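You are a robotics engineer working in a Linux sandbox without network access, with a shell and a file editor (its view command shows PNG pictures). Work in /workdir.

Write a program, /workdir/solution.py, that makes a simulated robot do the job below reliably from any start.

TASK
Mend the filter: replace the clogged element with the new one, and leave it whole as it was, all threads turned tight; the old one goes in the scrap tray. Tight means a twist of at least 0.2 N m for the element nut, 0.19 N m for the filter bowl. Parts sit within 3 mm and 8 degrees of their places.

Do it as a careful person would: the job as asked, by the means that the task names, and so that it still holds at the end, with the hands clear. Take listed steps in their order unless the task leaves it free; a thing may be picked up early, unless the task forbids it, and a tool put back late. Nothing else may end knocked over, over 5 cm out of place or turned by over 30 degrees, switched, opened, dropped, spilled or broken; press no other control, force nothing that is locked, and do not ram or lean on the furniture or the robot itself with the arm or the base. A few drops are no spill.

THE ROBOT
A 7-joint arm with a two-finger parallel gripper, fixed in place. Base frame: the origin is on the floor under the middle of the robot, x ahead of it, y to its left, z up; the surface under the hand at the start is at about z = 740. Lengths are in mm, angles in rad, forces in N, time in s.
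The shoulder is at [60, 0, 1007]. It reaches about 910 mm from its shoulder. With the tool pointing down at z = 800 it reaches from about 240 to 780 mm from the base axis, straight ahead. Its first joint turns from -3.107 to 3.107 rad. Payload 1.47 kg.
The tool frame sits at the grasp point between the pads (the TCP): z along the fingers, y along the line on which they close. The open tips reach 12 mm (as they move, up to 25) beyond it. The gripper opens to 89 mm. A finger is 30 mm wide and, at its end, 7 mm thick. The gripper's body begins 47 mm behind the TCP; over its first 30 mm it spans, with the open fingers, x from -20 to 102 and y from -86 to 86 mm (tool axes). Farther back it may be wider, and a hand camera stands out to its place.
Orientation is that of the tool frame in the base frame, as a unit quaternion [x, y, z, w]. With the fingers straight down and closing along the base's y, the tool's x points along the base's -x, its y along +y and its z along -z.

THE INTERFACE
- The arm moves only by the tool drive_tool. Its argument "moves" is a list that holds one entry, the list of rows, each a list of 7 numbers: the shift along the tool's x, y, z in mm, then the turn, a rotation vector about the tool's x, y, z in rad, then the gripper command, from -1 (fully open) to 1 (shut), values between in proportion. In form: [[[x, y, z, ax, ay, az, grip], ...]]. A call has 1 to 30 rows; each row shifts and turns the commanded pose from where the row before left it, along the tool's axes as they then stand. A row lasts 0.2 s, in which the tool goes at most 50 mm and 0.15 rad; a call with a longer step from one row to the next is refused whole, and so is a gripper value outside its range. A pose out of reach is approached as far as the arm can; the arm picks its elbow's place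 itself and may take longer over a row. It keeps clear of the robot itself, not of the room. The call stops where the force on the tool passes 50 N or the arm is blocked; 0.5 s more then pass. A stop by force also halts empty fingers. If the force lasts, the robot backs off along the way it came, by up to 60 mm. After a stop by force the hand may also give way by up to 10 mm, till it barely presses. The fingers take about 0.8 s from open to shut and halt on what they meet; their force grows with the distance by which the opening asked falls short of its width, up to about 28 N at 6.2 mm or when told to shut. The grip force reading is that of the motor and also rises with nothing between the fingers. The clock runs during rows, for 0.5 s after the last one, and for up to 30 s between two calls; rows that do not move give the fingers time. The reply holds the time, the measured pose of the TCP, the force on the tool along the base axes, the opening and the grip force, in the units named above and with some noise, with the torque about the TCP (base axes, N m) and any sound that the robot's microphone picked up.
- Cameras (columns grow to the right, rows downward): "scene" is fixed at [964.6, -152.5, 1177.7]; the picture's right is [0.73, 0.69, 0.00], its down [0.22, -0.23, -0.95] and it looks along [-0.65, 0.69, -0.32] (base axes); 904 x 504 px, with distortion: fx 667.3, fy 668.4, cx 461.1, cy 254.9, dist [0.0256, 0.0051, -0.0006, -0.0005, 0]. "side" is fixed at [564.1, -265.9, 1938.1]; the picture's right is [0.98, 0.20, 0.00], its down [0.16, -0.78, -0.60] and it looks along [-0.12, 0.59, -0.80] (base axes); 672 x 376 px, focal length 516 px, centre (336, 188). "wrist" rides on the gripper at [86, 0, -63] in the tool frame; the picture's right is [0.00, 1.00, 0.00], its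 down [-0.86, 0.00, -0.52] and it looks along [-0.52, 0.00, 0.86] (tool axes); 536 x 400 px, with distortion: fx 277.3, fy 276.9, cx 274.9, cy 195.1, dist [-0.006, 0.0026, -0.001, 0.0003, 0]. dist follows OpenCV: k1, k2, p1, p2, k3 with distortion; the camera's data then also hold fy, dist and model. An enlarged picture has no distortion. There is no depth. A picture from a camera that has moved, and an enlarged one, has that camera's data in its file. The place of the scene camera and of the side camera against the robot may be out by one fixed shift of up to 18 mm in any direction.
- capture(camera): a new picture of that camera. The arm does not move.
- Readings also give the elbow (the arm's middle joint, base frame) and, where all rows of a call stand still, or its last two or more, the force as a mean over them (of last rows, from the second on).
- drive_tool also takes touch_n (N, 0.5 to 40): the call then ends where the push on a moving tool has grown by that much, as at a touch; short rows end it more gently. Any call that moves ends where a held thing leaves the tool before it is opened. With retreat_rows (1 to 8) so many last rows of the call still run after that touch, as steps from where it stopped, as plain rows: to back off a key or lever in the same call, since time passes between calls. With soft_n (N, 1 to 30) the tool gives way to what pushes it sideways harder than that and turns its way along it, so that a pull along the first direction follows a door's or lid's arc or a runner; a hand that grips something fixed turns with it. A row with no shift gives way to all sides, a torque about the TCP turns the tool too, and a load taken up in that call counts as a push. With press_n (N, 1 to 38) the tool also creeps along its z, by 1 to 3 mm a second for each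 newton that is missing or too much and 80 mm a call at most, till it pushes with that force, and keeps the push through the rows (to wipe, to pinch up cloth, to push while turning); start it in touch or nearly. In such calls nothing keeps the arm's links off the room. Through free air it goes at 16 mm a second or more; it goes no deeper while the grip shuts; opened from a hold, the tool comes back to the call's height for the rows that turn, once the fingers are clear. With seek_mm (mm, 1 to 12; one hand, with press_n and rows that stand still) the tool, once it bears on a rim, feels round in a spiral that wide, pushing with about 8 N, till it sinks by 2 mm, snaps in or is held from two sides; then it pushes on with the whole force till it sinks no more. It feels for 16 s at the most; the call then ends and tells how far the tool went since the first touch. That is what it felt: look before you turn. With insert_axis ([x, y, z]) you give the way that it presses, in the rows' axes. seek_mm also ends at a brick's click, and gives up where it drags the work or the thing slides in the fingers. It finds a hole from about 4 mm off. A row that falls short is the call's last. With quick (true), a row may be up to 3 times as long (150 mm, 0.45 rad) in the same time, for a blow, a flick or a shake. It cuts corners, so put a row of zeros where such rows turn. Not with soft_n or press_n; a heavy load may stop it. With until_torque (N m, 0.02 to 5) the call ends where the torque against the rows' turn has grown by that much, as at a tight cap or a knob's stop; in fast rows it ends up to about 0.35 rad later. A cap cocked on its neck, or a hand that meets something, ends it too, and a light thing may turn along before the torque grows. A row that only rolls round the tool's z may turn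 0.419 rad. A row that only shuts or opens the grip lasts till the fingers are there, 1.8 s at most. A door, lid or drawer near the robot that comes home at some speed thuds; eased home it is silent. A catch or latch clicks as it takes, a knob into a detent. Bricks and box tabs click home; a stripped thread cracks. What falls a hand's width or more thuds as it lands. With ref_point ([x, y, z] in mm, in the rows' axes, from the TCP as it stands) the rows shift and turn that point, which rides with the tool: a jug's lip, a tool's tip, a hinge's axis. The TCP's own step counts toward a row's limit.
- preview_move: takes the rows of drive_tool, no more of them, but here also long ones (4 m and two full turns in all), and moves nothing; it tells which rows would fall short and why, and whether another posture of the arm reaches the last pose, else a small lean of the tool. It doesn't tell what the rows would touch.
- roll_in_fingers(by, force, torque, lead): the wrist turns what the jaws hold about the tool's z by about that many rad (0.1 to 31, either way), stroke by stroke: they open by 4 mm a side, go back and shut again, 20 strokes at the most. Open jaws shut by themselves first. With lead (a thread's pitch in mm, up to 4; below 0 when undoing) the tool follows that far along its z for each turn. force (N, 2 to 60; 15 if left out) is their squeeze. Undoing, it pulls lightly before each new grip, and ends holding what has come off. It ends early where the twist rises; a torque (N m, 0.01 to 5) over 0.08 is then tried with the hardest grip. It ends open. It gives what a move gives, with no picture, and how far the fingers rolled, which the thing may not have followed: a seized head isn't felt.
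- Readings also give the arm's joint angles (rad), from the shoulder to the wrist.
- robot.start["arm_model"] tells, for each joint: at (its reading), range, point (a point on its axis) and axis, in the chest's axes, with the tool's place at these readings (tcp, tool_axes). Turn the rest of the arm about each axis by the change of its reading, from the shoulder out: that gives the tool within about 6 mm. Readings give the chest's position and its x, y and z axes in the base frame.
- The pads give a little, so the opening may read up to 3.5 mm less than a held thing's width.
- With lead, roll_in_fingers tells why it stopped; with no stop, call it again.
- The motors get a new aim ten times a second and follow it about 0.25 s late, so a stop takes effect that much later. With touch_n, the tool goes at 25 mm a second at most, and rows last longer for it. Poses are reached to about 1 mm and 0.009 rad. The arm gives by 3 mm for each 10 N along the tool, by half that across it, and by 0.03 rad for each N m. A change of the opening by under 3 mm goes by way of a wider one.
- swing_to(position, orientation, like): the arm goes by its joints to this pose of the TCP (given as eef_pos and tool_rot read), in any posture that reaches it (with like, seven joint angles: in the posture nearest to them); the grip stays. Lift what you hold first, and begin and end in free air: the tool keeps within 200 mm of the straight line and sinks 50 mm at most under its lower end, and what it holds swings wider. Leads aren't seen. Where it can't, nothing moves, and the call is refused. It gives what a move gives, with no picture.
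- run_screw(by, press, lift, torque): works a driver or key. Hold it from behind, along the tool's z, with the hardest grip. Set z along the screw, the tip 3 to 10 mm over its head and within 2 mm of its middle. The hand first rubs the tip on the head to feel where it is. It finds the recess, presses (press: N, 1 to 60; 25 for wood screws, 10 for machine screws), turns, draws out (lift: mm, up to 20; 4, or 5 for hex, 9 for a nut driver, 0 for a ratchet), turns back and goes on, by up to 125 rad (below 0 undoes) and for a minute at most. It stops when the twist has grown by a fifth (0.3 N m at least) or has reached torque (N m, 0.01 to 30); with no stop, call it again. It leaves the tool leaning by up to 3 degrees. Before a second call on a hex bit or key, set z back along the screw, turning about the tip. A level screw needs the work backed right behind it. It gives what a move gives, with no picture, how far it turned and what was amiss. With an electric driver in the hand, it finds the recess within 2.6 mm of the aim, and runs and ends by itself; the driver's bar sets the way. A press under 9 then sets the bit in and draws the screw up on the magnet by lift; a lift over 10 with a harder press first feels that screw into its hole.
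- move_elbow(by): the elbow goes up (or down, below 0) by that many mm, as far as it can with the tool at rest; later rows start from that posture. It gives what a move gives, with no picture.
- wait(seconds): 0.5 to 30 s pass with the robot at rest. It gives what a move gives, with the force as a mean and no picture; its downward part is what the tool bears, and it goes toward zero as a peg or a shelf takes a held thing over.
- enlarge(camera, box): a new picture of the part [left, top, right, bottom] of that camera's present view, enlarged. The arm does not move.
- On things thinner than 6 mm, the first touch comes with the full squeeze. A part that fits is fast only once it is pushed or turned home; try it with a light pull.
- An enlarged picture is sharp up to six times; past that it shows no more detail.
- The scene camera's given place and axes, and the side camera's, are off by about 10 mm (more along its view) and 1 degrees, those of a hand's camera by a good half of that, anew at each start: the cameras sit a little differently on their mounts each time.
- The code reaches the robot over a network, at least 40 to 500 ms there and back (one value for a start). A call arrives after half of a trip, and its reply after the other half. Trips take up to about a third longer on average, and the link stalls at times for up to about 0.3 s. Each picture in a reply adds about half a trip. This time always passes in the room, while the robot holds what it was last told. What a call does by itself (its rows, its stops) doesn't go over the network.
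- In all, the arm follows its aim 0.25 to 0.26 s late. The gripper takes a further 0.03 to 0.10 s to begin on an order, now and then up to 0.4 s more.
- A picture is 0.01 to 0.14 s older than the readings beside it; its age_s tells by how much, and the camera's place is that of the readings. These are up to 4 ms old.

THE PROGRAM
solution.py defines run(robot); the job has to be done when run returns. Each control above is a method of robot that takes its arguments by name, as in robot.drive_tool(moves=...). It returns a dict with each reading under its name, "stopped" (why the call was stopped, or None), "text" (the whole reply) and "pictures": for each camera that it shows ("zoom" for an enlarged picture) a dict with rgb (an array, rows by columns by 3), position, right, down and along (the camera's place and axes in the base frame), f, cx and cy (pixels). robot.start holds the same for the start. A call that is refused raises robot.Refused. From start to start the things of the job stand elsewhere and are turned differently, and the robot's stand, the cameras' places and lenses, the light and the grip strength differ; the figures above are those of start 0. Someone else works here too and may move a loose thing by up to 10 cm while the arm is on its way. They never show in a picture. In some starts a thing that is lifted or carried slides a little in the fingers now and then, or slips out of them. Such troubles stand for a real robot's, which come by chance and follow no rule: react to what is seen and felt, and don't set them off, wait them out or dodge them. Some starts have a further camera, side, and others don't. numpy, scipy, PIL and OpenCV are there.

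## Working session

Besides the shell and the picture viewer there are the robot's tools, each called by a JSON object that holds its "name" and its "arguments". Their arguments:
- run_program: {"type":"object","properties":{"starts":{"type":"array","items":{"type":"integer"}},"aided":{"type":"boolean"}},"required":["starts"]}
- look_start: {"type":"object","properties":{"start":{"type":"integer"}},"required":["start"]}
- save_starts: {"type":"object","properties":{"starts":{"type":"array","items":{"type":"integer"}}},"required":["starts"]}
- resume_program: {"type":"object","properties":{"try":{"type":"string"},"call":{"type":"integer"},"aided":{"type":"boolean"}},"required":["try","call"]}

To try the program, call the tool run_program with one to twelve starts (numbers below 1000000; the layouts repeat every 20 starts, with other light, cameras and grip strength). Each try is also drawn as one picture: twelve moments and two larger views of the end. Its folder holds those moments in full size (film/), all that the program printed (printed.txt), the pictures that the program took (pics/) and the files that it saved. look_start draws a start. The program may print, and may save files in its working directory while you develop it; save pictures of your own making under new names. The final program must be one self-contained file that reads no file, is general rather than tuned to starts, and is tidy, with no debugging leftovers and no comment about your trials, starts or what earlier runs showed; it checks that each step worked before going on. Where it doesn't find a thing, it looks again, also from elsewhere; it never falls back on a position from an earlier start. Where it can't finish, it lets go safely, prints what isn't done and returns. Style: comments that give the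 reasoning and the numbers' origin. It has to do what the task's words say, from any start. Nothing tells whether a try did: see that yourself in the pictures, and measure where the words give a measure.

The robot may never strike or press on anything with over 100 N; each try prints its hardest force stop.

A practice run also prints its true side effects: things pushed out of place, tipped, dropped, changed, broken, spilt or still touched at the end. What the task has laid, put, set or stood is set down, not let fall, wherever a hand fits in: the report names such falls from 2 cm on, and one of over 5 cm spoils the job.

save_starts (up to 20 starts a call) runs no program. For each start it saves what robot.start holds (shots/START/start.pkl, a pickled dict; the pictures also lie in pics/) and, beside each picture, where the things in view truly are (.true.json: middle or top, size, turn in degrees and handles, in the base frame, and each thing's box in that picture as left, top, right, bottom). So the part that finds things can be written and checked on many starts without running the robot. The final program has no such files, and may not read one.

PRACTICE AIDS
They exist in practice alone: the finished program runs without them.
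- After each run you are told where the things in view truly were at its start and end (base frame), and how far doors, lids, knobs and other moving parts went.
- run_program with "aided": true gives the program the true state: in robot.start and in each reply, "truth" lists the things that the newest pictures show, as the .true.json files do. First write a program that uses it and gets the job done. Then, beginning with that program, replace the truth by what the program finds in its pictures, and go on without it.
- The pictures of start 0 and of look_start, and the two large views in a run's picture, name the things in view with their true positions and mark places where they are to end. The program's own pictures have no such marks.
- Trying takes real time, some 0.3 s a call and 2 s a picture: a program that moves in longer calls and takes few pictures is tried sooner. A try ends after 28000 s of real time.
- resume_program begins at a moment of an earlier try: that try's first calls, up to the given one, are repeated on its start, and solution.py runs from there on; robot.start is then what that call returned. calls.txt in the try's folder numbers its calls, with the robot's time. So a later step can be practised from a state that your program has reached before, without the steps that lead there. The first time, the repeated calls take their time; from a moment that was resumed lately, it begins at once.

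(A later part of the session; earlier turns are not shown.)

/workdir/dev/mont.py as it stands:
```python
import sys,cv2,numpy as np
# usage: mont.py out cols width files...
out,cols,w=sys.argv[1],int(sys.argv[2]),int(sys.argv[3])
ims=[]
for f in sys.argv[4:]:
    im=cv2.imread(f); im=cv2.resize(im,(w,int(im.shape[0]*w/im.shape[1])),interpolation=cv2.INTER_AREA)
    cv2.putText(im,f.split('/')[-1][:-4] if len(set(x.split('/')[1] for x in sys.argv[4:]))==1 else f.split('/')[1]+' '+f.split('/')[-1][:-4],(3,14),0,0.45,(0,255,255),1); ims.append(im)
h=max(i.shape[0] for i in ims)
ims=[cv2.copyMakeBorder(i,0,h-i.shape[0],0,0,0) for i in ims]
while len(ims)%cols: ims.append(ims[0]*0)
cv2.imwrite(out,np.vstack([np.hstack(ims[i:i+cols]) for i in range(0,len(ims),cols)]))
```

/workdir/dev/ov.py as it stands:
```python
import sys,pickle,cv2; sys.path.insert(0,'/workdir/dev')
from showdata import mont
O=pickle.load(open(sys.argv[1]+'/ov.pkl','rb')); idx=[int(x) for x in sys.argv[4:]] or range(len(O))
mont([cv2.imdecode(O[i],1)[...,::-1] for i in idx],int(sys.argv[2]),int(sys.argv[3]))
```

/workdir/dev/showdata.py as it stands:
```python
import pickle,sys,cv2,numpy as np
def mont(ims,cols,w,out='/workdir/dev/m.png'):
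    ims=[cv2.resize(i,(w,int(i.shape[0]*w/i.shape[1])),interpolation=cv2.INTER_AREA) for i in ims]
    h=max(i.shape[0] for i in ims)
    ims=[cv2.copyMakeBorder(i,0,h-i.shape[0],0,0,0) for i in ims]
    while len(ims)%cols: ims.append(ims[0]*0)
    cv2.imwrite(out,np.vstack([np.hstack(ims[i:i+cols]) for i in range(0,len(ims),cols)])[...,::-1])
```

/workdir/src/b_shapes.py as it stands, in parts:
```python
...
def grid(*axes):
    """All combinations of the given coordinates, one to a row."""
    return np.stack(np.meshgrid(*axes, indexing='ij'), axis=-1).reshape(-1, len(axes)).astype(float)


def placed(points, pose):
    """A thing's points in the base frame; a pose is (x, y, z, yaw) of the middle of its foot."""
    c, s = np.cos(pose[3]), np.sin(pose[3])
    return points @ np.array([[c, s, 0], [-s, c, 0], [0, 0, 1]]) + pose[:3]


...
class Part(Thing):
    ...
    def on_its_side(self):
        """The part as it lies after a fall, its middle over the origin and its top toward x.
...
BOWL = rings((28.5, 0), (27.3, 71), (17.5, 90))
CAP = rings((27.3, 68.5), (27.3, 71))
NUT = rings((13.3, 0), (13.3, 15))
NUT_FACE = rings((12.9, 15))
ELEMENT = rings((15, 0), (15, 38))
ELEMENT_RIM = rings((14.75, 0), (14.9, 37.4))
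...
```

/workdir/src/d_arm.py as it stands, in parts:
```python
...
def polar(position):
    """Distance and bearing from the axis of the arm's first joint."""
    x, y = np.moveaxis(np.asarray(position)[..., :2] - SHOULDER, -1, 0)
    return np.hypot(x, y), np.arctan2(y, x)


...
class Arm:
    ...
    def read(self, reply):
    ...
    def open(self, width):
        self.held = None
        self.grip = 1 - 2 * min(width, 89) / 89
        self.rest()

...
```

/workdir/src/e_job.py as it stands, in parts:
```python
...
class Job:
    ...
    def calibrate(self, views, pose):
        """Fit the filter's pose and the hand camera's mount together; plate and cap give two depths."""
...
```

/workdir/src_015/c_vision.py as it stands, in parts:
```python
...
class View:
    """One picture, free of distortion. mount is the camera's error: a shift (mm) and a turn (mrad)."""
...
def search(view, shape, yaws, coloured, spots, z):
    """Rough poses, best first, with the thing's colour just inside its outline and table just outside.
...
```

```bash
cd /workdir; for s in 21 22 23 24 25 26 27 28 29; do echo "=== $s"; grep -E 'left the tool|DROPPED|lay_out ->|stand_up ->|stand_up\(|grasp ->|take_off ->|tray_is' runs/017_start$s/log.txt | sed -E "s/the commanded pose is now the measured one//; s/DROPPED.*'centre': (\[[^]]*\]).*'tilt': ([0-9]+).*/DROPPED \1 \2/; s/ +/ /g; s/drive_tool stopped//" | cut -c1-110 | tr '\n' '|' | fold -w 240; echo; done
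```

```text
=== 21
 93.0 grasp -> True | 107.8 DROPPED [589.0, 315.0, 755.0] 90| 126.4 grasp -> False | 151.2 grasp -> True | 167.0 lay_out -> True | 173.6 stand_up(new element, new element/L)| 243.2 grasp -> True | 262.3 DROPPED [556.0, 180.0, 755.0] 90| 290
.4 grasp -> True | 307.6 lay_out -> True | 314.2 stand_up(new element, new element/L)| 383.5 grasp -> True | 397.7 DROPPED [576.0, 188.0, 755.0] 90| 424.1 grasp -> True | 440.9 lay_out -> True | 447.5 stand_up(new element, new element/L)| 5
17.0 grasp -> True | 525.7 !!  in row 7: the held thing left the tool; ['heard: thud']|
=== 22
 222.0 take_off -> True | 233.5 DROPPED [402.0, 455.0, 785.0] 0| 254.4 grasp -> True | 271.7 DROPPED [456.0, 512.0, 768.0] 91| 299.7 grasp -> False | 299.7 lay_out -> False | 322.8 grasp -> False | 322.8 lay_out -> False | 345.9 grasp -> Fa
lse | 345.9 lay_out -> False | 368.9 grasp -> False | 368.9 lay_out -> False | 391.7 grasp -> False | 391.7 lay_out -> False | 414.7 grasp -> False | 414.7 lay_out -> False | 437.7 grasp -> False | 437.7 lay_out -> False | 461.1 grasp -> Fa
lse | 461.1 lay_out -> False | 484.3 grasp -> False | 484.3 lay_out -> False | 507.8 grasp -> False | 507.8 lay_out -> False |
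=== 23
 288.2 take_off -> True | 548.7 take_off -> True | 566.8 DROPPED [360.0, -119.0, 747.0] 180| 604.2 grasp -> False | 622.0 grasp -> False | 639.7 grasp -> False | 657.4 grasp -> False | 675.0 grasp -> False | 692.6 grasp -> False | 710.5 gra
sp -> False | 728.1 grasp -> False | 745.8 grasp -> False | 763.4 grasp -> False |
=== 24
 98.9 grasp -> True | 113.1 DROPPED [583.0, -250.0, 755.0] 90| 136.1 grasp -> True | 151.7 lay_out -> True | 157.6 stand_up(new element, new element/L)| 223.9 grasp -> True | 237.9 DROPPED [499.0, -309.0, 759.0] 0| 261.3 grasp -> True | 276
.2 DROPPED [446.0, -277.0, 755.0] 90| 305.4 grasp -> True | 320.9 lay_out -> True | 326.9 stand_up(new element, new element/L)| 393.2 grasp -> True | 401.6 !!  in row 28: the held thing left the tool; ['heard: thud']|
=== 25
 214.6 take_off -> True | 219.1 !!  in row 20: the held thing left the tool; []|
=== 26
 226.3 take_off -> True | 480.6 take_off -> True |
=== 27
 85.6 grasp -> True | 98.9 DROPPED [527.0, 393.0, 755.0] 90| 122.3 grasp -> True | 138.1 lay_out -> True | 143.8 stand_up(new element, new element/L)| 209.7 grasp -> True | 224.7 DROPPED [500.0, 273.0, 755.0] 90| 304.1 grasp -> True | 319.5
 lay_out -> True | 329.9 stand_up(new element, new element/L)| 394.0 grasp -> True | 410.4 DROPPED [517.0, 284.0, 755.0] 90| 433.9 grasp -> True | 449.1 lay_out -> True | 467.1 grasp -> False | 473.1 stand_up(new element, new element/L)| 53
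8.3 grasp -> True | 551.3 DROPPED [533.0, 296.0, 755.0] 90| 575.4 grasp -> True | 591.1 lay_out -> True | 596.8 stand_up(new element, new element/L)| 660.2 grasp -> True | 672.5 tray_is_filled() -> False | 686.4 tray_is_filled() -> True |
=== 28
 229.3 take_off -> True | 241.0 DROPPED [503.0, -240.0, 785.0] 0| 269.4 grasp -> True | 280.5 DROPPED [528.0, -301.0, 768.0] 92| 312.9 grasp -> True | 329.7 lay_out -> True | 361.6 grasp -> False | 361.6 lay_out -> False | 373.5 stand_up(fi
lter bowl, filter bowl/L)| 435.0 grasp -> True | 448.3 DROPPED [537.0, -393.0, 785.0] 0| 475.8 grasp -> True | 485.7 DROPPED [636.0, -416.0, 768.0] 92| 570.1 grasp -> False | 570.1 lay_out -> False | 597.7 grasp -> True | 614.9 lay_out -> T
rue | 672.5 stand_up(filter bowl, filter bowl/L)| 733.3 grasp -> True | 735.3 !!  in row 7: the held thing left the tool; []| 748.9 grasp -> True |
=== 29
 188.5 !!  in row 1: the held thing left the tool; []| 289.8 take_off -> True | 558.7 take_off -> True | 582.0 DROPPED [470.0, 440.0, 753.0] 90| 613.1 grasp -> True | 630.1 lay_out -> True | 648.4 grasp -> False | 666.6 grasp -> False | 684
.8 grasp -> False | 702.8 grasp -> False | 721.0 grasp -> False | 739.0 grasp -> False | 757.2 grasp -> False | 775.1 grasp -> False | 793.2 grasp -> False |
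```

```bash
cd /workdir; f() { awk -v a=$2 -v b=$3 '$1>=a && $1<=b' runs/017_start$1/log.txt | sed -E 's/ +/ /g; s/ M [-0-9.]+ / /; s/tilt \[[^]]*\]//' | cut -c1-200; echo; }; f 21 107 128; f 22 271 300; f 23 566 605; f 26 476 490; f 29 184 192; f 29 630 650
```

```text
 107.8 !! drive_tool None ['out of reach, approached as far as the arm can: row 5 (row 5: joint 7 at its end (1 is at the shoulder); short by 1.0 mm and 0.122 rad)']
 107.8 DROPPED {'name': 'new element', 'centre': [589.0, 315.0, 755.0], 'size': [30.0, 30.0, 38.0], 'yaw': -45.0, 'tilt': 90, 'foot_top_z': [738.0, 772.0]}
 107.8 pick_up(new element)
 107.8 find(new element)
 109.3 !! drive_tool None ['out of reach, approached as far as the arm can: row 1 (row 1: joint 7 at its end (1 is at the shoulder); short by 1.0 mm and 0.087 rad)']
 109.3 agreement 0.29 #19
 109.3 find -> new element pose [587.31 314.39 740. 1.17] err [-1.69 -0.61] true z 755.0 tilt 90
 109.3 best_turn([587.31 314.39 740. 1.17], 51.50, new element) -> 1.80 
 109.3 grasp(new element, 1.80)
 118.8 !! drive_tool None ['out of reach, approached as far as the arm can: row 4 (row 4: the arm is stretched; short by 11.0 mm and 0.0 rad)']
 123.7 settle([587.31 314.39 813. ], 1.80) -> True p [587.9 313.6 813. ] aimz 813.0 turn 1.80  op 52.2 F [0.1, -0.4, -0.4]
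 126.4 slide(776.00) -> False p [587.8 314.1 775.2] aimz 776.0 turn 1.80  op 51.7 F [-0.3, -0.5, -0.1]
 126.4 agreement -0.00 #20
 126.4 between_fingers(new element) -> False 
 126.4 grasp -> False 
 126.4 find(new element)

 271.7 DROPPED {'name': 'filter bowl', 'centre': [456.0, 512.0, 768.0], 'size': [58.0, 57.0, 90.0], 'yaw': 141.0, 'tilt': 91, 'foot_top_z': [729.0, 807.0]}
 271.7 pick_up(filter bowl)
 271.7 find(filter bowl)
 276.3 agreement 0.00 #22
 277.6 matches(view, filter bowl) -> [[filter bowl/L,[454.88 512.38 739.9 0.79]],[filter bowl/L,[598.88 349.38 739.9 3.14]],[filter bowl,[306.12 555.62 739.9 0. ]],[filter bowl/L,[306.12 579.88 739.9 
 281.8 matches(view, filter bowl) -> [[filter bowl/L,[454.88 512.38 739.9 0.79]],[filter bowl,[440.62 498.12 739.9 0. ]],[filter bowl/L,[704.38 406.88 739.9 5.76]],[filter bowl/L,[666.38 426.38 739.9 
 281.8 agreement 0.34 #23
 281.8 find -> filter bowl/L pose [456.1 512.39 739.9 0.89] err [0.1 0.39] true z 768.0 tilt 91
 281.8 lay_out(filter bowl, filter bowl/L)
 281.8 best_turn([456.1 512.39 739.9 0.89], 79.00, filter bowl, [-0.02]) -> -0.02 
 281.8 grasp(filter bowl/L, -0.02)
 296.1 settle([456.1 512.39 831.9 ], -0.02) -> True p [456.6 512.2 831.4] aimz 831.9 turn -0.02  op 78.6 F [-0.3, -0.2, -0.9]
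 299.7 slide(780.90) -> True p [455.5 511.5 793.7] aimz 793.7 turn -0.02  op 78.6 F [-0.72, 0.21, 0.94]
 299.7 grasp -> False 
 299.7 lay_out -> False 
 299.7 find(filter bowl)

 566.8 DROPPED {'name': 'element nut', 'centre': [360.0, -119.0, 747.0], 'size': [27.0, 26.0, 15.0], 'yaw': -112.0, 'tilt': 180, 'foot_top_z': [740.0, 755.0]}
 566.8 pick_up(element nut)
 566.8 find(element nut)
 571.5 agreement 0.00 #26
 573.1 matches(view, element nut) -> [[element nut,[ 360.4 -119.6 739.7 0. ]],[element nut/L,[ 360.4 -117.2 739.7 0.26]],[element nut/L,[ 365.2 -306.8 739.7 0.52]],[element nut,[ 528.4 -201.2 739.7 0.
 582.4 matches(view, element nut) -> [[element nut,[ 360.4 -117.2 739.7 0. ]],[element nut/L,[ 360.4 -117.2 739.7 1.57]],[element nut,[ 317.2 -316.4 739.7 0. ]],[element nut/L,[ 319.6 -311.6 739.7 1.5
 582.4 agreement 0.84 #27
 582.4 find -> element nut pose [ 360.77 -117.71 739.7 -0.01] err [0.77 1.29] true z 747.0 tilt 180
 582.4 best_turn([ 360.77 -117.71 739.7 -0.01], 48, element nut) -> 2.00 
 582.4 grasp(element nut, 2.00)
 602.3 settle([ 360.77 -117.71 789.7 ], 2.00) -> True p [ 360.7 -118. 789.6] aimz 789.7 turn 2.00  op 47.6 F [0.0, -0.6, 0.3]
 604.2 slide(766.70) -> False p [ 361.7 -117.4 767.3] aimz 766.7 turn 2.00  op 47.6 F [0.3, 1.0, -0.2]
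 604.2 agreement 0.40 #28
 604.2 between_fingers(element nut) -> False 
 604.2 grasp -> False 
 604.2 find(element nut)

 477.1 stroke(element nut, -4.80, 0.15) -> False p [567.3 -2.5 855.2] aimz 855.7 turn 2.40  op 26.1 F [-2.2, 1.8, 0.5]
 479.1 slide(859.70) -> False p [567.8 -3.1 859.5] aimz 859.7 turn 2.40  op 26.1 F [-0.3, 1.1, 0.8]
 479.1 comes_away() -> True p [567.8 -3.1 859.5] aimz 859.7 turn 2.40  op 26.1 F [-0.3, 1.1, 0.8]
 479.1 draw_off(element nut)
 480.6 slide(870.90) -> False p [567.5 -3.3 870.3] aimz 870.9 turn 2.40  op 26.1 F [-1.3, -0.4, -0.6]
 480.6 draw_off -> True 
 480.6 take_off -> True 
 480.6 free_spot(element nut) -> [ 565. -185. 0.] 
 485.6 Traceback (most recent call last):

 188.5 !! drive_tool stopped in row 1: the held thing left the tool; the commanded pose is now the measured one []
 188.5 shut(34) -> True p [421.4 323.7 877.6] aimz 879.4 turn -2.40  op 33.7 F [-0.12, -0.42, 2.78]

 630.1 !! drive_tool None ['hardest press of base, trunk or arm so far: 55 N', 'stops so far: 1']
 630.1 slide(806.50) -> False p [295.1 450.5 806.4] aimz 806.5 turn 1.57  op 30.3 F [0.2, 0.1, -0.4]
 630.1 set_down -> True 
 630.1 lay_out -> True 
 630.1 find(element nut)
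 632.4 !! drive_tool None ['hardest press of base, trunk or arm so far: 55 N', 'stops so far: 1']
 634.5 !! drive_tool None ['hardest press of base, trunk or arm so far: 55 N', 'stops so far: 1']
 634.5 agreement 0.42 #33
 634.5 find -> element nut pose [293.74 445.82 739.9 -0.17] err [-2.26 -4.18] true z 753.0 tilt 90
 634.5 best_turn([293.74 445.82 739.9 -0.17], 48, element nut) -> 1.80 
 634.5 grasp(element nut, 1.80)
 637.2 !! drive_tool None ['hardest press of base, trunk or arm so far: 55 N', 'stops so far: 1']
 638.7 !! drive_tool None ['hardest press of base, trunk or arm so far: 55 N', 'stops so far: 1']
 645.5 !! drive_tool None ['hardest press of base, trunk or arm so far: 55 N', 'stops so far: 1']
 646.5 !! swing_to None ['hardest press of base, trunk or arm so far: 55 N', 'stops so far: 1']
 646.5 settle([293.74 445.82 789.9 ], 1.80) -> True p [293.6 446.4 790.3] aimz 789.9 turn 1.80  op 47.7 F [-0.6, -0.1, -0.7]
 648.4 !! drive_tool None ['hardest press of base, trunk or arm so far: 55 N', 'stops so far: 1']
 648.4 slide(766.90) -> False p [293.6 446.2 766.5] aimz 766.9 turn 1.80  op 47.7 F [-0.4, -1.3, 0.1]
 648.4 agreement 0.05 #34
 648.4 between_fingers(element nut) -> False 
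 648.4 grasp -> False 
 648.4 find(element nut)
```

```bash
cd /workdir; f() { awk -v a=$2 -v b=$3 '$1>=a && $1<=b' runs/017_start$1/log.txt | sed -E 's/ +/ /g; s/ M [-0-9.]+ / /; s/tilt \[[^]]*\]//' | cut -c1-260; echo; }; grep -n 'hardest' runs/017_start*/log.txt | awk -F: '!s[$1]++' | cut -c1-300;  f 29 558 583 | head -20; grep -h 'out of reach' runs/017_start*/log.txt | cut -c1-250 | sed -E 's/ +/ /g' | head -20; f 28 329 374; python dev/ov.py runs/017_start23 2 536 27 28; cp dev/m.png dev/m1.png; python dev/ov.py runs/017_start29 2 536 33 34; cp dev/m.png dev/m2.png;  python dev/ov.py runs/017_start22 2 536 23 24; python dev/mont.py dev/m.png 2 800 dev/m1.png dev/m2.png dev/m.png
```

```text
runs/017_start29/log.txt:171: 574.0    !! drive_tool stopped in row 3: the arm was blocked (forearm on something outside); the commanded pose is now the measured one ['the forearm leant on something, up to 55 N', 'hardest press of base, trunk or arm so far: 55 N', 'stops so far: 1']
 558.7 slide(870.90) -> False p [421.7 323.6 870.5] aimz 870.9 turn 2.40  op 26.8 F [0.3, 0.3, -0.8]
 558.7 draw_off -> True 
 558.7 take_off -> True 
 558.7 free_spot(element nut) -> [365. 475. 0.] 
 574.0 !! drive_tool stopped in row 3: the arm was blocked (forearm on something outside); the commanded pose is now the measured one ['the forearm leant on something, up to 55 N', 'hardest press of base, trunk or arm so far: 55 N', 'stops so far: 1']
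 575.2 !! drive_tool None ['hardest press of base, trunk or arm so far: 55 N', 'stops so far: 1']
 575.2 slide(799.90) -> True p [364.5 474.4 847.7] aimz 847.7 turn 0.01  op 26.8 F [0.28, 0.08, -0.03]
 576.7 !! drive_tool None ['heard: thud', 'hardest press of base, trunk or arm so far: 55 N', 'stops so far: 1']
 578.6 !! drive_tool None ['hardest press of base, trunk or arm so far: 55 N', 'stops so far: 1']
 582.0 !! drive_tool None ['hardest press of base, trunk or arm so far: 55 N', 'stops so far: 1']
 582.0 DROPPED {'name': 'element nut', 'centre': [470.0, 440.0, 753.0], 'size': [27.0, 26.0, 15.0], 'yaw': -29.0, 'tilt': 90, 'foot_top_z': [736.0, 770.0]}
 582.0 pick_up(element nut)
 582.0 find(element nut)

 107.8 !! drive_tool None ['out of reach, approached as far as the arm can: row 5 (row 5: joint 7 at its end (1 is at the shoulder); short by 1.0 mm and 0.122 rad)']
 109.3 !! drive_tool None ['out of reach, approached as far as the arm can: row 1 (row 1: joint 7 at its end (1 is at the shoulder); short by 1.0 mm and 0.087 rad)']
 118.8 !! drive_tool None ['out of reach, approached as far as the arm can: row 4 (row 4: the arm is stretched; short by 11.0 mm and 0.0 rad)']
 558.4 !! drive_tool None ["out of reach, approached as far as the arm can: row 10 (row 10: the arm would meet the robot's body; short by 0.0 mm and 0.105 rad)"]
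 559.5 !! drive_tool None ["out of reach, approached as far as the arm can: row 2 (row 2: the arm would meet the robot's body; short by 5.0 mm and 0.0 rad)"]
 329.7 slide(837.00) -> False p [ 480.3 -345.4 837.4] aimz 837.0 turn 0.00  op 73.1 F [-0.3, -0.6, 0.0]
 329.7 set_down -> True 
 329.7 lay_out -> True 
 329.7 find(filter bowl)
 336.1 agreement 0.03 #24
 337.7 matches(view, filter bowl) -> [[filter bowl/L,[ 479.12 -346.88 740. 5.5 ]],[filter bowl/L,[ 594.12 -260.38 740. 0. ]],[filter bowl,[ 469.12 -327.38 740. 0. ]],[filter bowl,[ 579.88 -260.38 740. 0. ]]] 
 337.7 agreement 0.27 #25
 342.8 matches(view, filter bowl) -> [[filter bowl/L,[ 483.88 -346.88 740. 5.5 ]],[filter bowl/L,[ 603.62 -250.88 740. 0. ]],[filter bowl/L,[ 623.12 -221.88 740. 1.57]],[filter bowl,[ 579.88 -236.12 740. 0. ]]] 
 342.8 agreement 0.33 #26
 342.8 find -> filter bowl/L pose [ 601.05 -249.66 740. 0.05] err [121.05 97.34] true z 768.0 tilt 92
 342.8 lay_out(filter bowl, filter bowl/L)
 342.8 best_turn([ 601.05 -249.66 740. 0.05], 79.00, filter bowl, [ 0.49 -2.66]) -> -2.66 
 342.8 grasp(filter bowl/L, -2.66)
 361.6 settle([ 601.05 -249.66 832. ], -2.66) -> False p [ 600.6 -249.3 852.9] aimz 852.9 turn -2.66  op 79.2 F [-0.32, -0.3, 0.96]
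 361.6 grasp -> False 
 361.6 lay_out -> False 
 361.6 find(filter bowl)
 366.9 agreement 0.04 #27
 368.3 matches(view, filter bowl) -> [[filter bowl/L,[ 483.88 -346.88 740. 5.5 ]],[filter bowl/L,[ 603.62 -250.88 740. 0. ]],[filter bowl/L,[ 623.12 -221.88 740. 1.57]],[filter bowl/L,[ 531.88 -476.12 740. 1.83]]] 
 373.5 matches(view, filter bowl) -> [[filter bowl/L,[ 479.12 -346.88 740. 5.5 ]],[filter bowl/L,[ 594.12 -260.38 740. 0. ]],[filter bowl,[ 469.12 -332.12 740. 0. ]],[filter bowl,[ 579.88 -260.38 740. 0. ]]] 
 373.5 agreement 0.32 #28
 373.5 find -> filter bowl/L pose [ 480.13 -345.38 740. 5.61] err [0.13 1.62] true z 768.0 tilt 92
 373.5 stand_up(filter bowl, filter bowl/L)
```

View /workdir/dev/m.png

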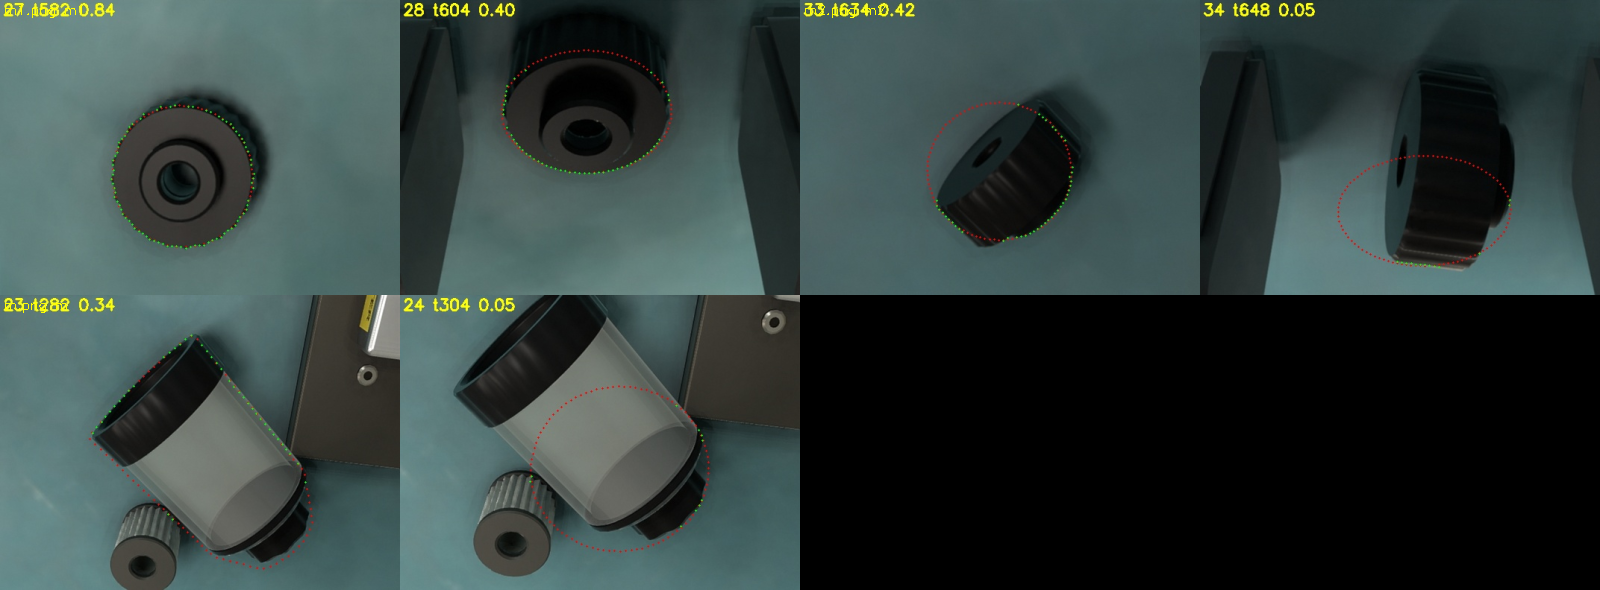

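```bash
cd /workdir; f() { awk -v a=$2 -v b=$3 '$1>=a && $1<=b' runs/017_start$1/log.txt | sed -E 's/ +/ /g; s/ M [-0-9.]+ / /; s/tilt \[[^]]*\]//' | cut -c1-170; echo; }; f 28 485 572; grep -h -B1 -E 'find -> (new|filter bowl|element)' runs/017_start2{1,4,7,8,9}/log.txt | grep -v '^--' | sed -E 's/ +/ /g; s/pose \[[^]]*\]//' | paste - - | awk '{$1=""; print}' | cut -c1-120 | tr '\t' ' ' | sed -E 's/ [0-9.]+ find ->//' | paste - - 
```

```text
 485.7 DROPPED {'name': 'filter bowl', 'centre': [636.0, -416.0, 768.0], 'size': [58.0, 57.0, 90.0], 'yaw': -106.0, 'tilt': 92, 'foot_top_z': [736.0, 800.0]}
 485.7 pick_up(filter bowl)
 485.7 find(filter bowl)
 489.8 agreement 0.00 #34
 491.1 matches(view, filter bowl) -> [[filter bowl/L,[ 632.62 -413.88 740. 6.02]],[filter bowl,[ 623.12 -399.62 740. 0. ]]] 
 496.1 matches(view, filter bowl) -> [[filter bowl/L,[ 637.38 -413.88 740. 6.02]],[filter bowl,[ 618.38 -409.12 740. 0. ]]] 
 496.1 agreement 0.27 #35
 496.1 agreement 0.04 #36
 496.1 agreement 0.06 #37
 496.1 matches(view, filter bowl) -> [[filter bowl/L,[ 613.12 -423.38 740. 6.02]],[filter bowl/L,[ 560.38 -284.12 740. 3.14]],[filter bowl/L,[454.88 315.62 740. 4.71]],[f
 514.9 matches(view, filter bowl) -> [[filter bowl/L,[ 637.38 -413.88 740. 6.02]],[filter bowl,[ 623.12 -404.38 740. 0. ]]] 
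 514.9 agreement 0.24 #38
 514.9 agreement 0.04 #39
 514.9 matches(view, filter bowl) -> [[filter bowl/L,[ 646.88 -404.38 740. 6.02]],[filter bowl/L,[ 598.88 -125.88 740. 3.14]],[filter bowl/L,[ 608.38 -231.38 740. 0. ]],[
 534.5 matches(view, filter bowl) -> [[filter bowl/L,[ 637.38 -413.88 740. 6.02]]] 
 534.5 agreement 0.20 #40
 543.4 matches(view, filter bowl) -> [[filter bowl/L,[ 637.38 -413.88 740. 6.02]],[filter bowl/L,[ 598.88 -274.62 740. 0. ]],[filter bowl/L,[ 709.12 -260.38 740. 1.31]],[
 549.7 matches(view, filter bowl) -> [[filter bowl/L,[ 637.38 -413.88 740. 6.02]],[filter bowl/L,[ 603.62 -274.62 740. 3.4 ]],[filter bowl/L,[ 786.12 -265.12 740. 1.31]],
 549.7 agreement 0.17 #41
 549.7 agreement 0.05 #42
 555.6 matches(view, filter bowl) -> [[filter bowl/L,[ 608.38 -265.12 740. 0. ]],[filter bowl/L,[ 594.12 -169.12 740. 0.26]],[filter bowl/L,[ 627.88 -245.62 740. 1.57]],[
 555.6 agreement 0.33 #43
 555.6 find -> filter bowl/L pose [ 604.93 -265.77 740. 0.05] err [-31.07 150.23] true z 768.0 tilt 92
 555.6 lay_out(filter bowl, filter bowl/L)
 555.6 best_turn([ 604.93 -265.77 740. 0.05], 79.00, filter bowl, [ 0.5 -2.64]) -> 0.50 
 555.6 grasp(filter bowl/L, 0.50)
 570.1 settle([ 604.93 -265.77 832. ], 0.50) -> False p [ 605.9 -266.3 845.1] aimz 845.1 turn 0.50  op 79.3 F [-0.15, 0.43, 0.71]
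 570.1 grasp -> False 
 570.1 lay_out -> False 
 570.1 find(filter bowl)

 agreement 0.66 #16 new element err [0.39 0.35] true z 759.0 tilt 0	 agreement 0.67 #17 new element err [0.42 0.38] true z 759.0 tilt 0
 agreement 0.29 #19 new element err [-1.69 -0.61] true z 755.0 tilt 90	 agreement 0.41 #22 new element/L err [ 3.38 -2.67] true z 755.0 tilt 90
 agreement 0.45 #24 new element/L err [-0.63 2.01] true z 755.0 tilt 90	 agreement 0.65 #25 new element err [ 1.17 -0.51] true z 759.0 tilt 180
 agreement 0.46 #28 new element/L err [0.55 0.28] true z 755.0 tilt 90	 agreement 0.51 #30 new element/L err [-0.23 2.39] true z 755.0 tilt 90
 agreement 0.65 #31 new element err [ 0.38 -0.4 ] true z 759.0 tilt 180	 agreement 0.43 #34 new element/L err [0.2 0.18] true z 755.0 tilt 90
 agreement 0.49 #36 new element/L err [-0.08 2. ] true z 755.0 tilt 90	 agreement 0.65 #37 new element err [1.31 0.1 ] true z 759.0 tilt 0
 agreement 0.69 #16 new element err [-0.22 0.67] true z 759.0 tilt 0	 agreement 0.66 #17 new element err [-0.34 0.62] true z 759.0 tilt 0
 agreement 0.69 #20 new element/L err [-0.58 0.9 ] true z 755.0 tilt 90	 agreement 0.60 #22 new element/L err [-0.59 0.62] true z 755.0 tilt 90
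 agreement 0.67 #23 new element err [-0.31 0.77] true z 759.0 tilt 179	 agreement 0.71 #26 new element err [-0.86 -0.15] true z 759.0 tilt 0
 agreement 0.47 #29 new element/L err [0.34 1.07] true z 755.0 tilt 90	 agreement 0.48 #31 new element/L err [0.3 2.24] true z 754.0 tilt 90
 agreement 0.66 #32 new element err [-0.35 0.89] true z 759.0 tilt 0	 agreement 0.66 #16 new element err [ 0.67 -0.83] true z 759.0 tilt 0
 agreement 0.66 #17 new element err [ 0.39 -1.06] true z 759.0 tilt 0	 agreement 0.40 #20 new element/L err [-0.56 -0.38] true z 755.0 tilt 90
 agreement 0.34 #22 new element/L err [-0.59 -0.69] true z 754.0 tilt 90	 agreement 0.66 #23 new element err [ 0.24 -0.3 ] true z 759.0 tilt 180
 agreement 0.38 #29 new element/L err [ 3.57 -2.37] true z 755.0 tilt 90	 agreement 0.30 #31 new element/L err [-0.87 -0.35] true z 755.0 tilt 90
 agreement 0.64 #32 new element err [-0.52 -0.91] true z 759.0 tilt 180	 agreement 0.45 #36 new element/L err [ 0.27 -0.94] true z 755.0 tilt 90
 agreement 0.30 #37 new element err [-2.18 5.15] true z 755.0 tilt 90	 agreement 0.44 #41 new element/L err [-0.12 -0.76] true z 755.0 tilt 90
 agreement 0.64 #42 new element err [-0.12 -1.03] true z 759.0 tilt 0	 agreement 0.55 #45 new element/L err [-0.71 0.34] true z 755.0 tilt 90
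 agreement 0.34 #47 new element/L err [-0.55 -1.22] true z 755.0 tilt 90	 agreement 0.65 #48 new element err [ 0.16 -0.34] true z 759.0 tilt 180
 agreement 0.67 #16 new element err [0.2 0.69] true z 759.0 tilt 0	 agreement 0.70 #20 filter bowl err [0.4 1.06] true z 785.0 tilt 0
 agreement 0.29 #23 filter bowl/L err [0.87 1.73] true z 768.0 tilt 92	 agreement 0.33 #26 filter bowl/L err [121.05 97.34] true z 768.0 tilt 92
 agreement 0.32 #28 filter bowl/L err [0.13 1.62] true z 768.0 tilt 92	 agreement 0.95 #29 filter bowl err [0.51 0.69] true z 785.0 tilt 0
 agreement 0.97 #32 filter bowl err [0.78 0.84] true z 785.0 tilt 0	 agreement 0.33 #43 filter bowl/L err [-31.07 150.23] true z 768.0 tilt 92
 agreement 0.30 #45 filter bowl/L err [0.71 0.71] true z 768.0 tilt 92	 agreement 0.34 #54 filter bowl/L err [0.6 1.27] true z 768.0 tilt 92
 agreement 0.95 #55 filter bowl err [0.74 1.08] true z 785.0 tilt 0	 agreement 0.95 #57 filter bowl err [0.25 1.59] true z 785.0 tilt 0
 agreement 0.68 #16 new element err [-0.39 0.43] true z 759.0 tilt 0	 agreement 0.37 #32 element nut/L err [-1.69 -0.5 ] true z 753.0 tilt 90
 agreement 0.42 #33 element nut err [-2.26 -4.18] true z 753.0 tilt 90	 agreement 0.41 #35 element nut err [-2.07 -3.9 ] true z 753.0 tilt 90
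 agreement 0.42 #37 element nut err [-2.3 -3.79] true z 753.0 tilt 90	 agreement 0.42 #39 element nut err [-2.27 -4.08] true z 753.0 tilt 90
 agreement 0.40 #41 element nut err [-2.48 -3.84] true z 753.0 tilt 90	 agreement 0.42 #43 element nut err [-2.49 -4.1 ] true z 753.0 tilt 90
 agreement 0.42 #45 element nut err [-2.16 -4.06] true z 753.0 tilt 90	 agreement 0.41 #47 element nut err [-2.29 -4.16] true z 753.0 tilt 90
 agreement 0.43 #49 element nut err [-2.25 -4.22] true z 753.0 tilt 90	
```

```bash
cd /workdir; python dev/ov.py runs/017_start21 4 400 17 18 25 26; cp dev/m.png dev/m1.png; python dev/ov.py runs/017_start27 4 400 42 43 48 49; cp dev/m.png dev/m2.png;  python dev/ov.py runs/017_start28 4 400 23 38 41 43; cp dev/m.png dev/m3.png; python dev/ov.py runs/017_start27 4 400 22 29 31 37; python dev/mont.py dev/m.png 1 1600 dev/m1.png dev/m2.png dev/m3.png dev/m.png; ls runs/017_start27/pics | tail -5; cat runs/017_start27/pics/*_zoom.json | head -c 600
```

```text
344_wrist.png
349_wrist.json
349_wrist.png
351_wrist.json
351_wrist.png
{"position": [229.1, 455.6, 1008.5], "right": [-0.3478, 0.9375, -0.0001], "down": [0.8025, 0.2978, 0.5169], "along": [0.4847, 0.1796, -0.856], "f": 475.3, "cx": 356.4, "cy": 331.8, "age_s": 0.043}{"position": [235.7, 365.0, 1008.6], "right": [-0.2373, 0.9714, 0.0006], "down": [0.8309, 0.2027, 0.5181], "along": [0.5033, 0.1235, -0.8553], "f": 475.7, "cx": 174.9, "cy": 292.2, "age_s": 0.031}{"position": [321.1, 524.4, 1007.2], "right": [0.9985, 0.0552, -0.0006], "down": [0.0476, -0.8542, 0.5177], "along": [0.0281, -0.5169, -0.8556], "f": 465.6, "cx": 274.6, "cy": 328.3, "age_s": 0.047}{"position
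```

View /workdir/dev/m.png

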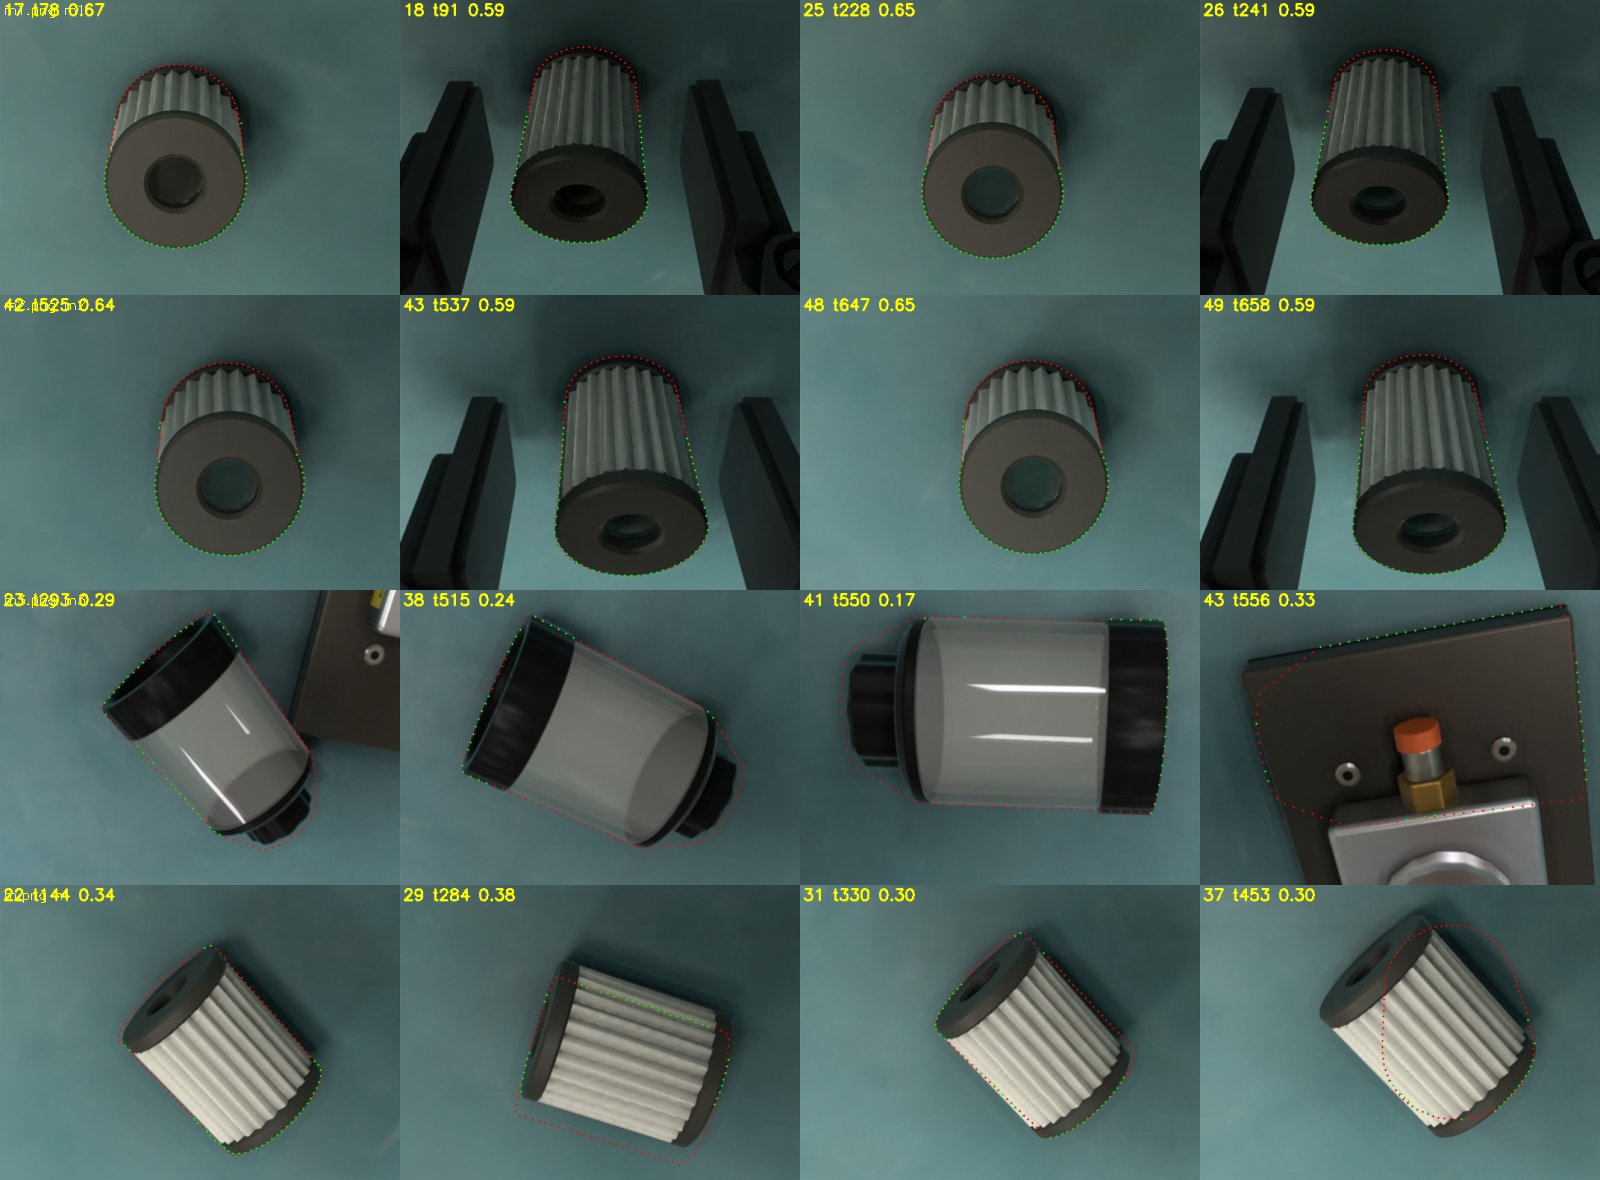

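```bash
cd /workdir; cat > dev/t3.py <<'E'
import sys,re,glob,json,cv2,numpy as np,pickle
from multiprocessing import Pool
src=''.join(open(f).read() for f in sorted(glob.glob('/workdir/src/[a-e]_*.py'))); exec(src)
np.set_printoptions(precision=2,suppress=True,linewidth=200)
def nums(s): return np.array(re.findall(r'-?\d+\.?\d*(?:e[-+]\d+)?',s),float)
def pic(run,n,cam):
    p=json.load(open(f'{run}/pics/{n:03d}_{cam}.json')); p['rgb']=cv2.imread(f'{run}/pics/{n:03d}_{cam}.png')[...,::-1].copy(); return p
def cases(run):
    calls=[l.split() for l in open(run+'/calls.txt')]
    caps={float(c[1]):int(c[0]) for c in calls if c[3]=='capture' and glob.glob(f'{run}/pics/{int(c[0]):03d}_wrist.png')}
    L=open(run+'/log.txt').read().split('\n'); seen=set()
    for i,l in enumerate(L):
        if 'calibrate(' in l and 'mount' in l:
            mount=nums(l.split('mount')[1].split('pose')[0]); fp=nums(l.split('pose')[1].split('table')[0])
        m=re.search(r'matches\(view, (filter bowl|new element|element nut|clogged element)\)',l)
        if m:
            t=float(l.split()[0]); nx=next((x for x in L[i:] if 'find -> '+m.group(1) in x and 'true z' in x),None)
            if t in caps and nx and t not in seen:
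                seen.add(t)
                true=nums(nx.split('pose')[1].split('err')[0])[:2]-nums(nx.split('err')[1].split('true')[0]); tilt=nums(nx.split('tilt')[1])[0]
                yield run,caps[t],m.group(1),mount,fp,true,tilt
def one(c):
    run,n,name,mount,fp,true,tilt=c
    p=pic(run,n,'wrist'); v=View(p,mount)
    part={'filter bowl':Part(name,BOWL,CAP),'element nut':Part(name,NUT,NUT_FACE)}.get(name) or Part(name,ELEMENT,ELEMENT_RIM)
    spots=grid(*[np.arange(-800,900,48)]*2); spots=spots[(polar(spots)[0]>200)&(polar(spots)[0]<800)]
    out=[]
    for form,yaws in ((part,[0]),(part.on_its_side(),np.arange(0,2*np.pi if 'bowl' in name else np.pi,np.pi/12))):
        R=search(v,form.body,yaws,~v.table,spots,740)
        tr=[(s,np.linalg.norm(q[:2]-true)) for s,q in R if np.linalg.norm(q[:2]-true)<30]
        own=lambda q: np.abs(placed((q[:3]-fp[:3])[None],np.r_[0,0,0,-fp[3]])[0,:2])
        fa=[(s,q) for s,q in R if np.linalg.norm(q[:2]-true)>60 and (own(q)>[95,62]).any()]
        out.append((f'{tr[0][0]:.2f} e{tr[0][1]:4.1f}' if tr else '   -      ')+' false '+(f'{fa[0][0]:.2f} {fa[0][1][:2].round()}' if fa else '-').ljust(18))
    tcp=np.array(p['position'])+v.axes@np.array([0,0,0]); 
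    return f'{run[-2:]} {n:3d} {name[-7:]} tilt {tilt:3.0f} d{np.linalg.norm(np.array(p["position"][:2])-true):4.0f} | st {out[0]} | ly {out[1]}'
if __name__=='__main__':
    C=[c for r in sys.argv[1:] for c in cases(r)]
    with Pool(8) as P: R=P.map(one,C)
    last=None
    for r in R:
        if r[7:]!=last: print(r)
        last=r[7:]
E
nproc; time python dev/t3.py runs/017_start2{1,2,3,4,7,8,9} | grep -v -E ' tilt   0.*st (0.9|1.0)' | awk '!s[$1 $3 $5 $6 $7 $10]++' | cut -c1-150
```

```text
2
real	0m1.216s
user	0m1.005s
sys	0m0.315s
```

```bash
cd /workdir; sed -n '60,66p' runs/017_start21/calls.txt; grep -m3 'matches(view, new' runs/017_start21/log.txt | cut -c1-100; grep -E 'capture' runs/017_start21/calls.txt | head -30 | tr '\n' ';'
```

```text
60 133.4 s capture
61 135.9 s enlarge
62 138.3 s drive_tool
63 139.7 s drive_tool
64 145.9 s drive_tool
65 146.9 s swing_to
66 149.0 s drive_tool
  46.2      matches(view, new element) -> [[new element,[662.25 379.75 740.     0.  ]],[new element/
  60.0      matches(view, new element) -> [[new element,[634.75 356.75 740.     0.  ]],[new element/
 133.1      matches(view, new element) -> [[new element/L,[589.25 316.25 740.     0.79]],[new elemen
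1 0.3 s capture;3 9.5 s capture;6 14.4 s capture;9 17.1 s capture;12 21.9 s capture;15 25.1 s capture;23 47.7 s capture;26 60.3 s capture;28 62.4 s capture;30 72.3 s capture;47 108.1 s capture;60 133.4 s capture;79 173.9 s capture;112 262.6 s capture;116 268.8 s capture;118 272.7 s capture;137 314.5 s capture;169 398.1 s capture;173 405.6 s capture;192 447.8 s capture;
```

```bash
cd /workdir; sed -i 's/t=float(l.split()\[0\]); nx=/t=float(l.split()[0]); t=next((c for c in caps if -0.1<c-t<0.7),None); nx=/; s/Pool(8)/Pool(2)/' dev/t3.py; time python dev/t3.py runs/017_start2{1,2,3,4,7,8,9} > dev/t3.out; grep -v -E ' tilt   0.*st (0.9|1.0)' dev/t3.out | awk '!s[$1 $3 $4 $5 $6 $7 $8]++' | cut -c1-150; grep -E ' tilt   0' dev/t3.out | awk '{print $(NF-5),$(NF-4), $(NF-3),$(NF-2)}' | head -0; grep -c . dev/t3.out
```

```text
21  60 element tilt  90 d  68 | st 0.61 e 1.3 false -                  | ly 0.80 e 1.3 false 0.46 [594. 198.]  
22 166 er bowl tilt  91 d  24 | st 0.49 e17.9 false -                  | ly 0.42 e 1.2 false 0.41 [349. 181.]  
22 226 er bowl tilt  91 d  87 | st 0.47 e20.7 false -                  | ly 0.65 e 1.2 false 0.51 [676. 397.]  
28 152 er bowl tilt  92 d  62 | st    -       false 0.55 [ 512. -284.] | ly    -       false 0.44 [412. -25.]  
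4
real	0m9.674s
user	0m14.416s
sys	0m0.240s
```

```bash
cd /workdir; ls runs/017_start21/pics | grep wrist.png | tr '\n' ' '; echo; grep -E 'matches\(view, new' runs/017_start21/log.txt | awk '{printf "%s ",$1}'; echo;  grep -E 'capture' runs/017_start21/calls.txt | tail -12| tr '\n' ';'
```

```text
000_wrist.png 004_wrist.png 007_wrist.png 011_wrist.png 015_wrist.png 018_wrist.png 033_wrist.png 038_wrist.png 060_wrist.png 076_wrist.png 099_wrist.png 140_wrist.png 144_wrist.png 146_wrist.png 168_wrist.png 204_wrist.png 208_wrist.png 229_wrist.png 
46.2 60.0 133.1 173.6 268.5 272.3 314.2 405.3 447.5 
28 62.4 s capture;30 72.3 s capture;47 108.1 s capture;60 133.4 s capture;79 173.9 s capture;112 262.6 s capture;116 268.8 s capture;118 272.7 s capture;137 314.5 s capture;169 398.1 s capture;173 405.6 s capture;192 447.8 s capture;
```

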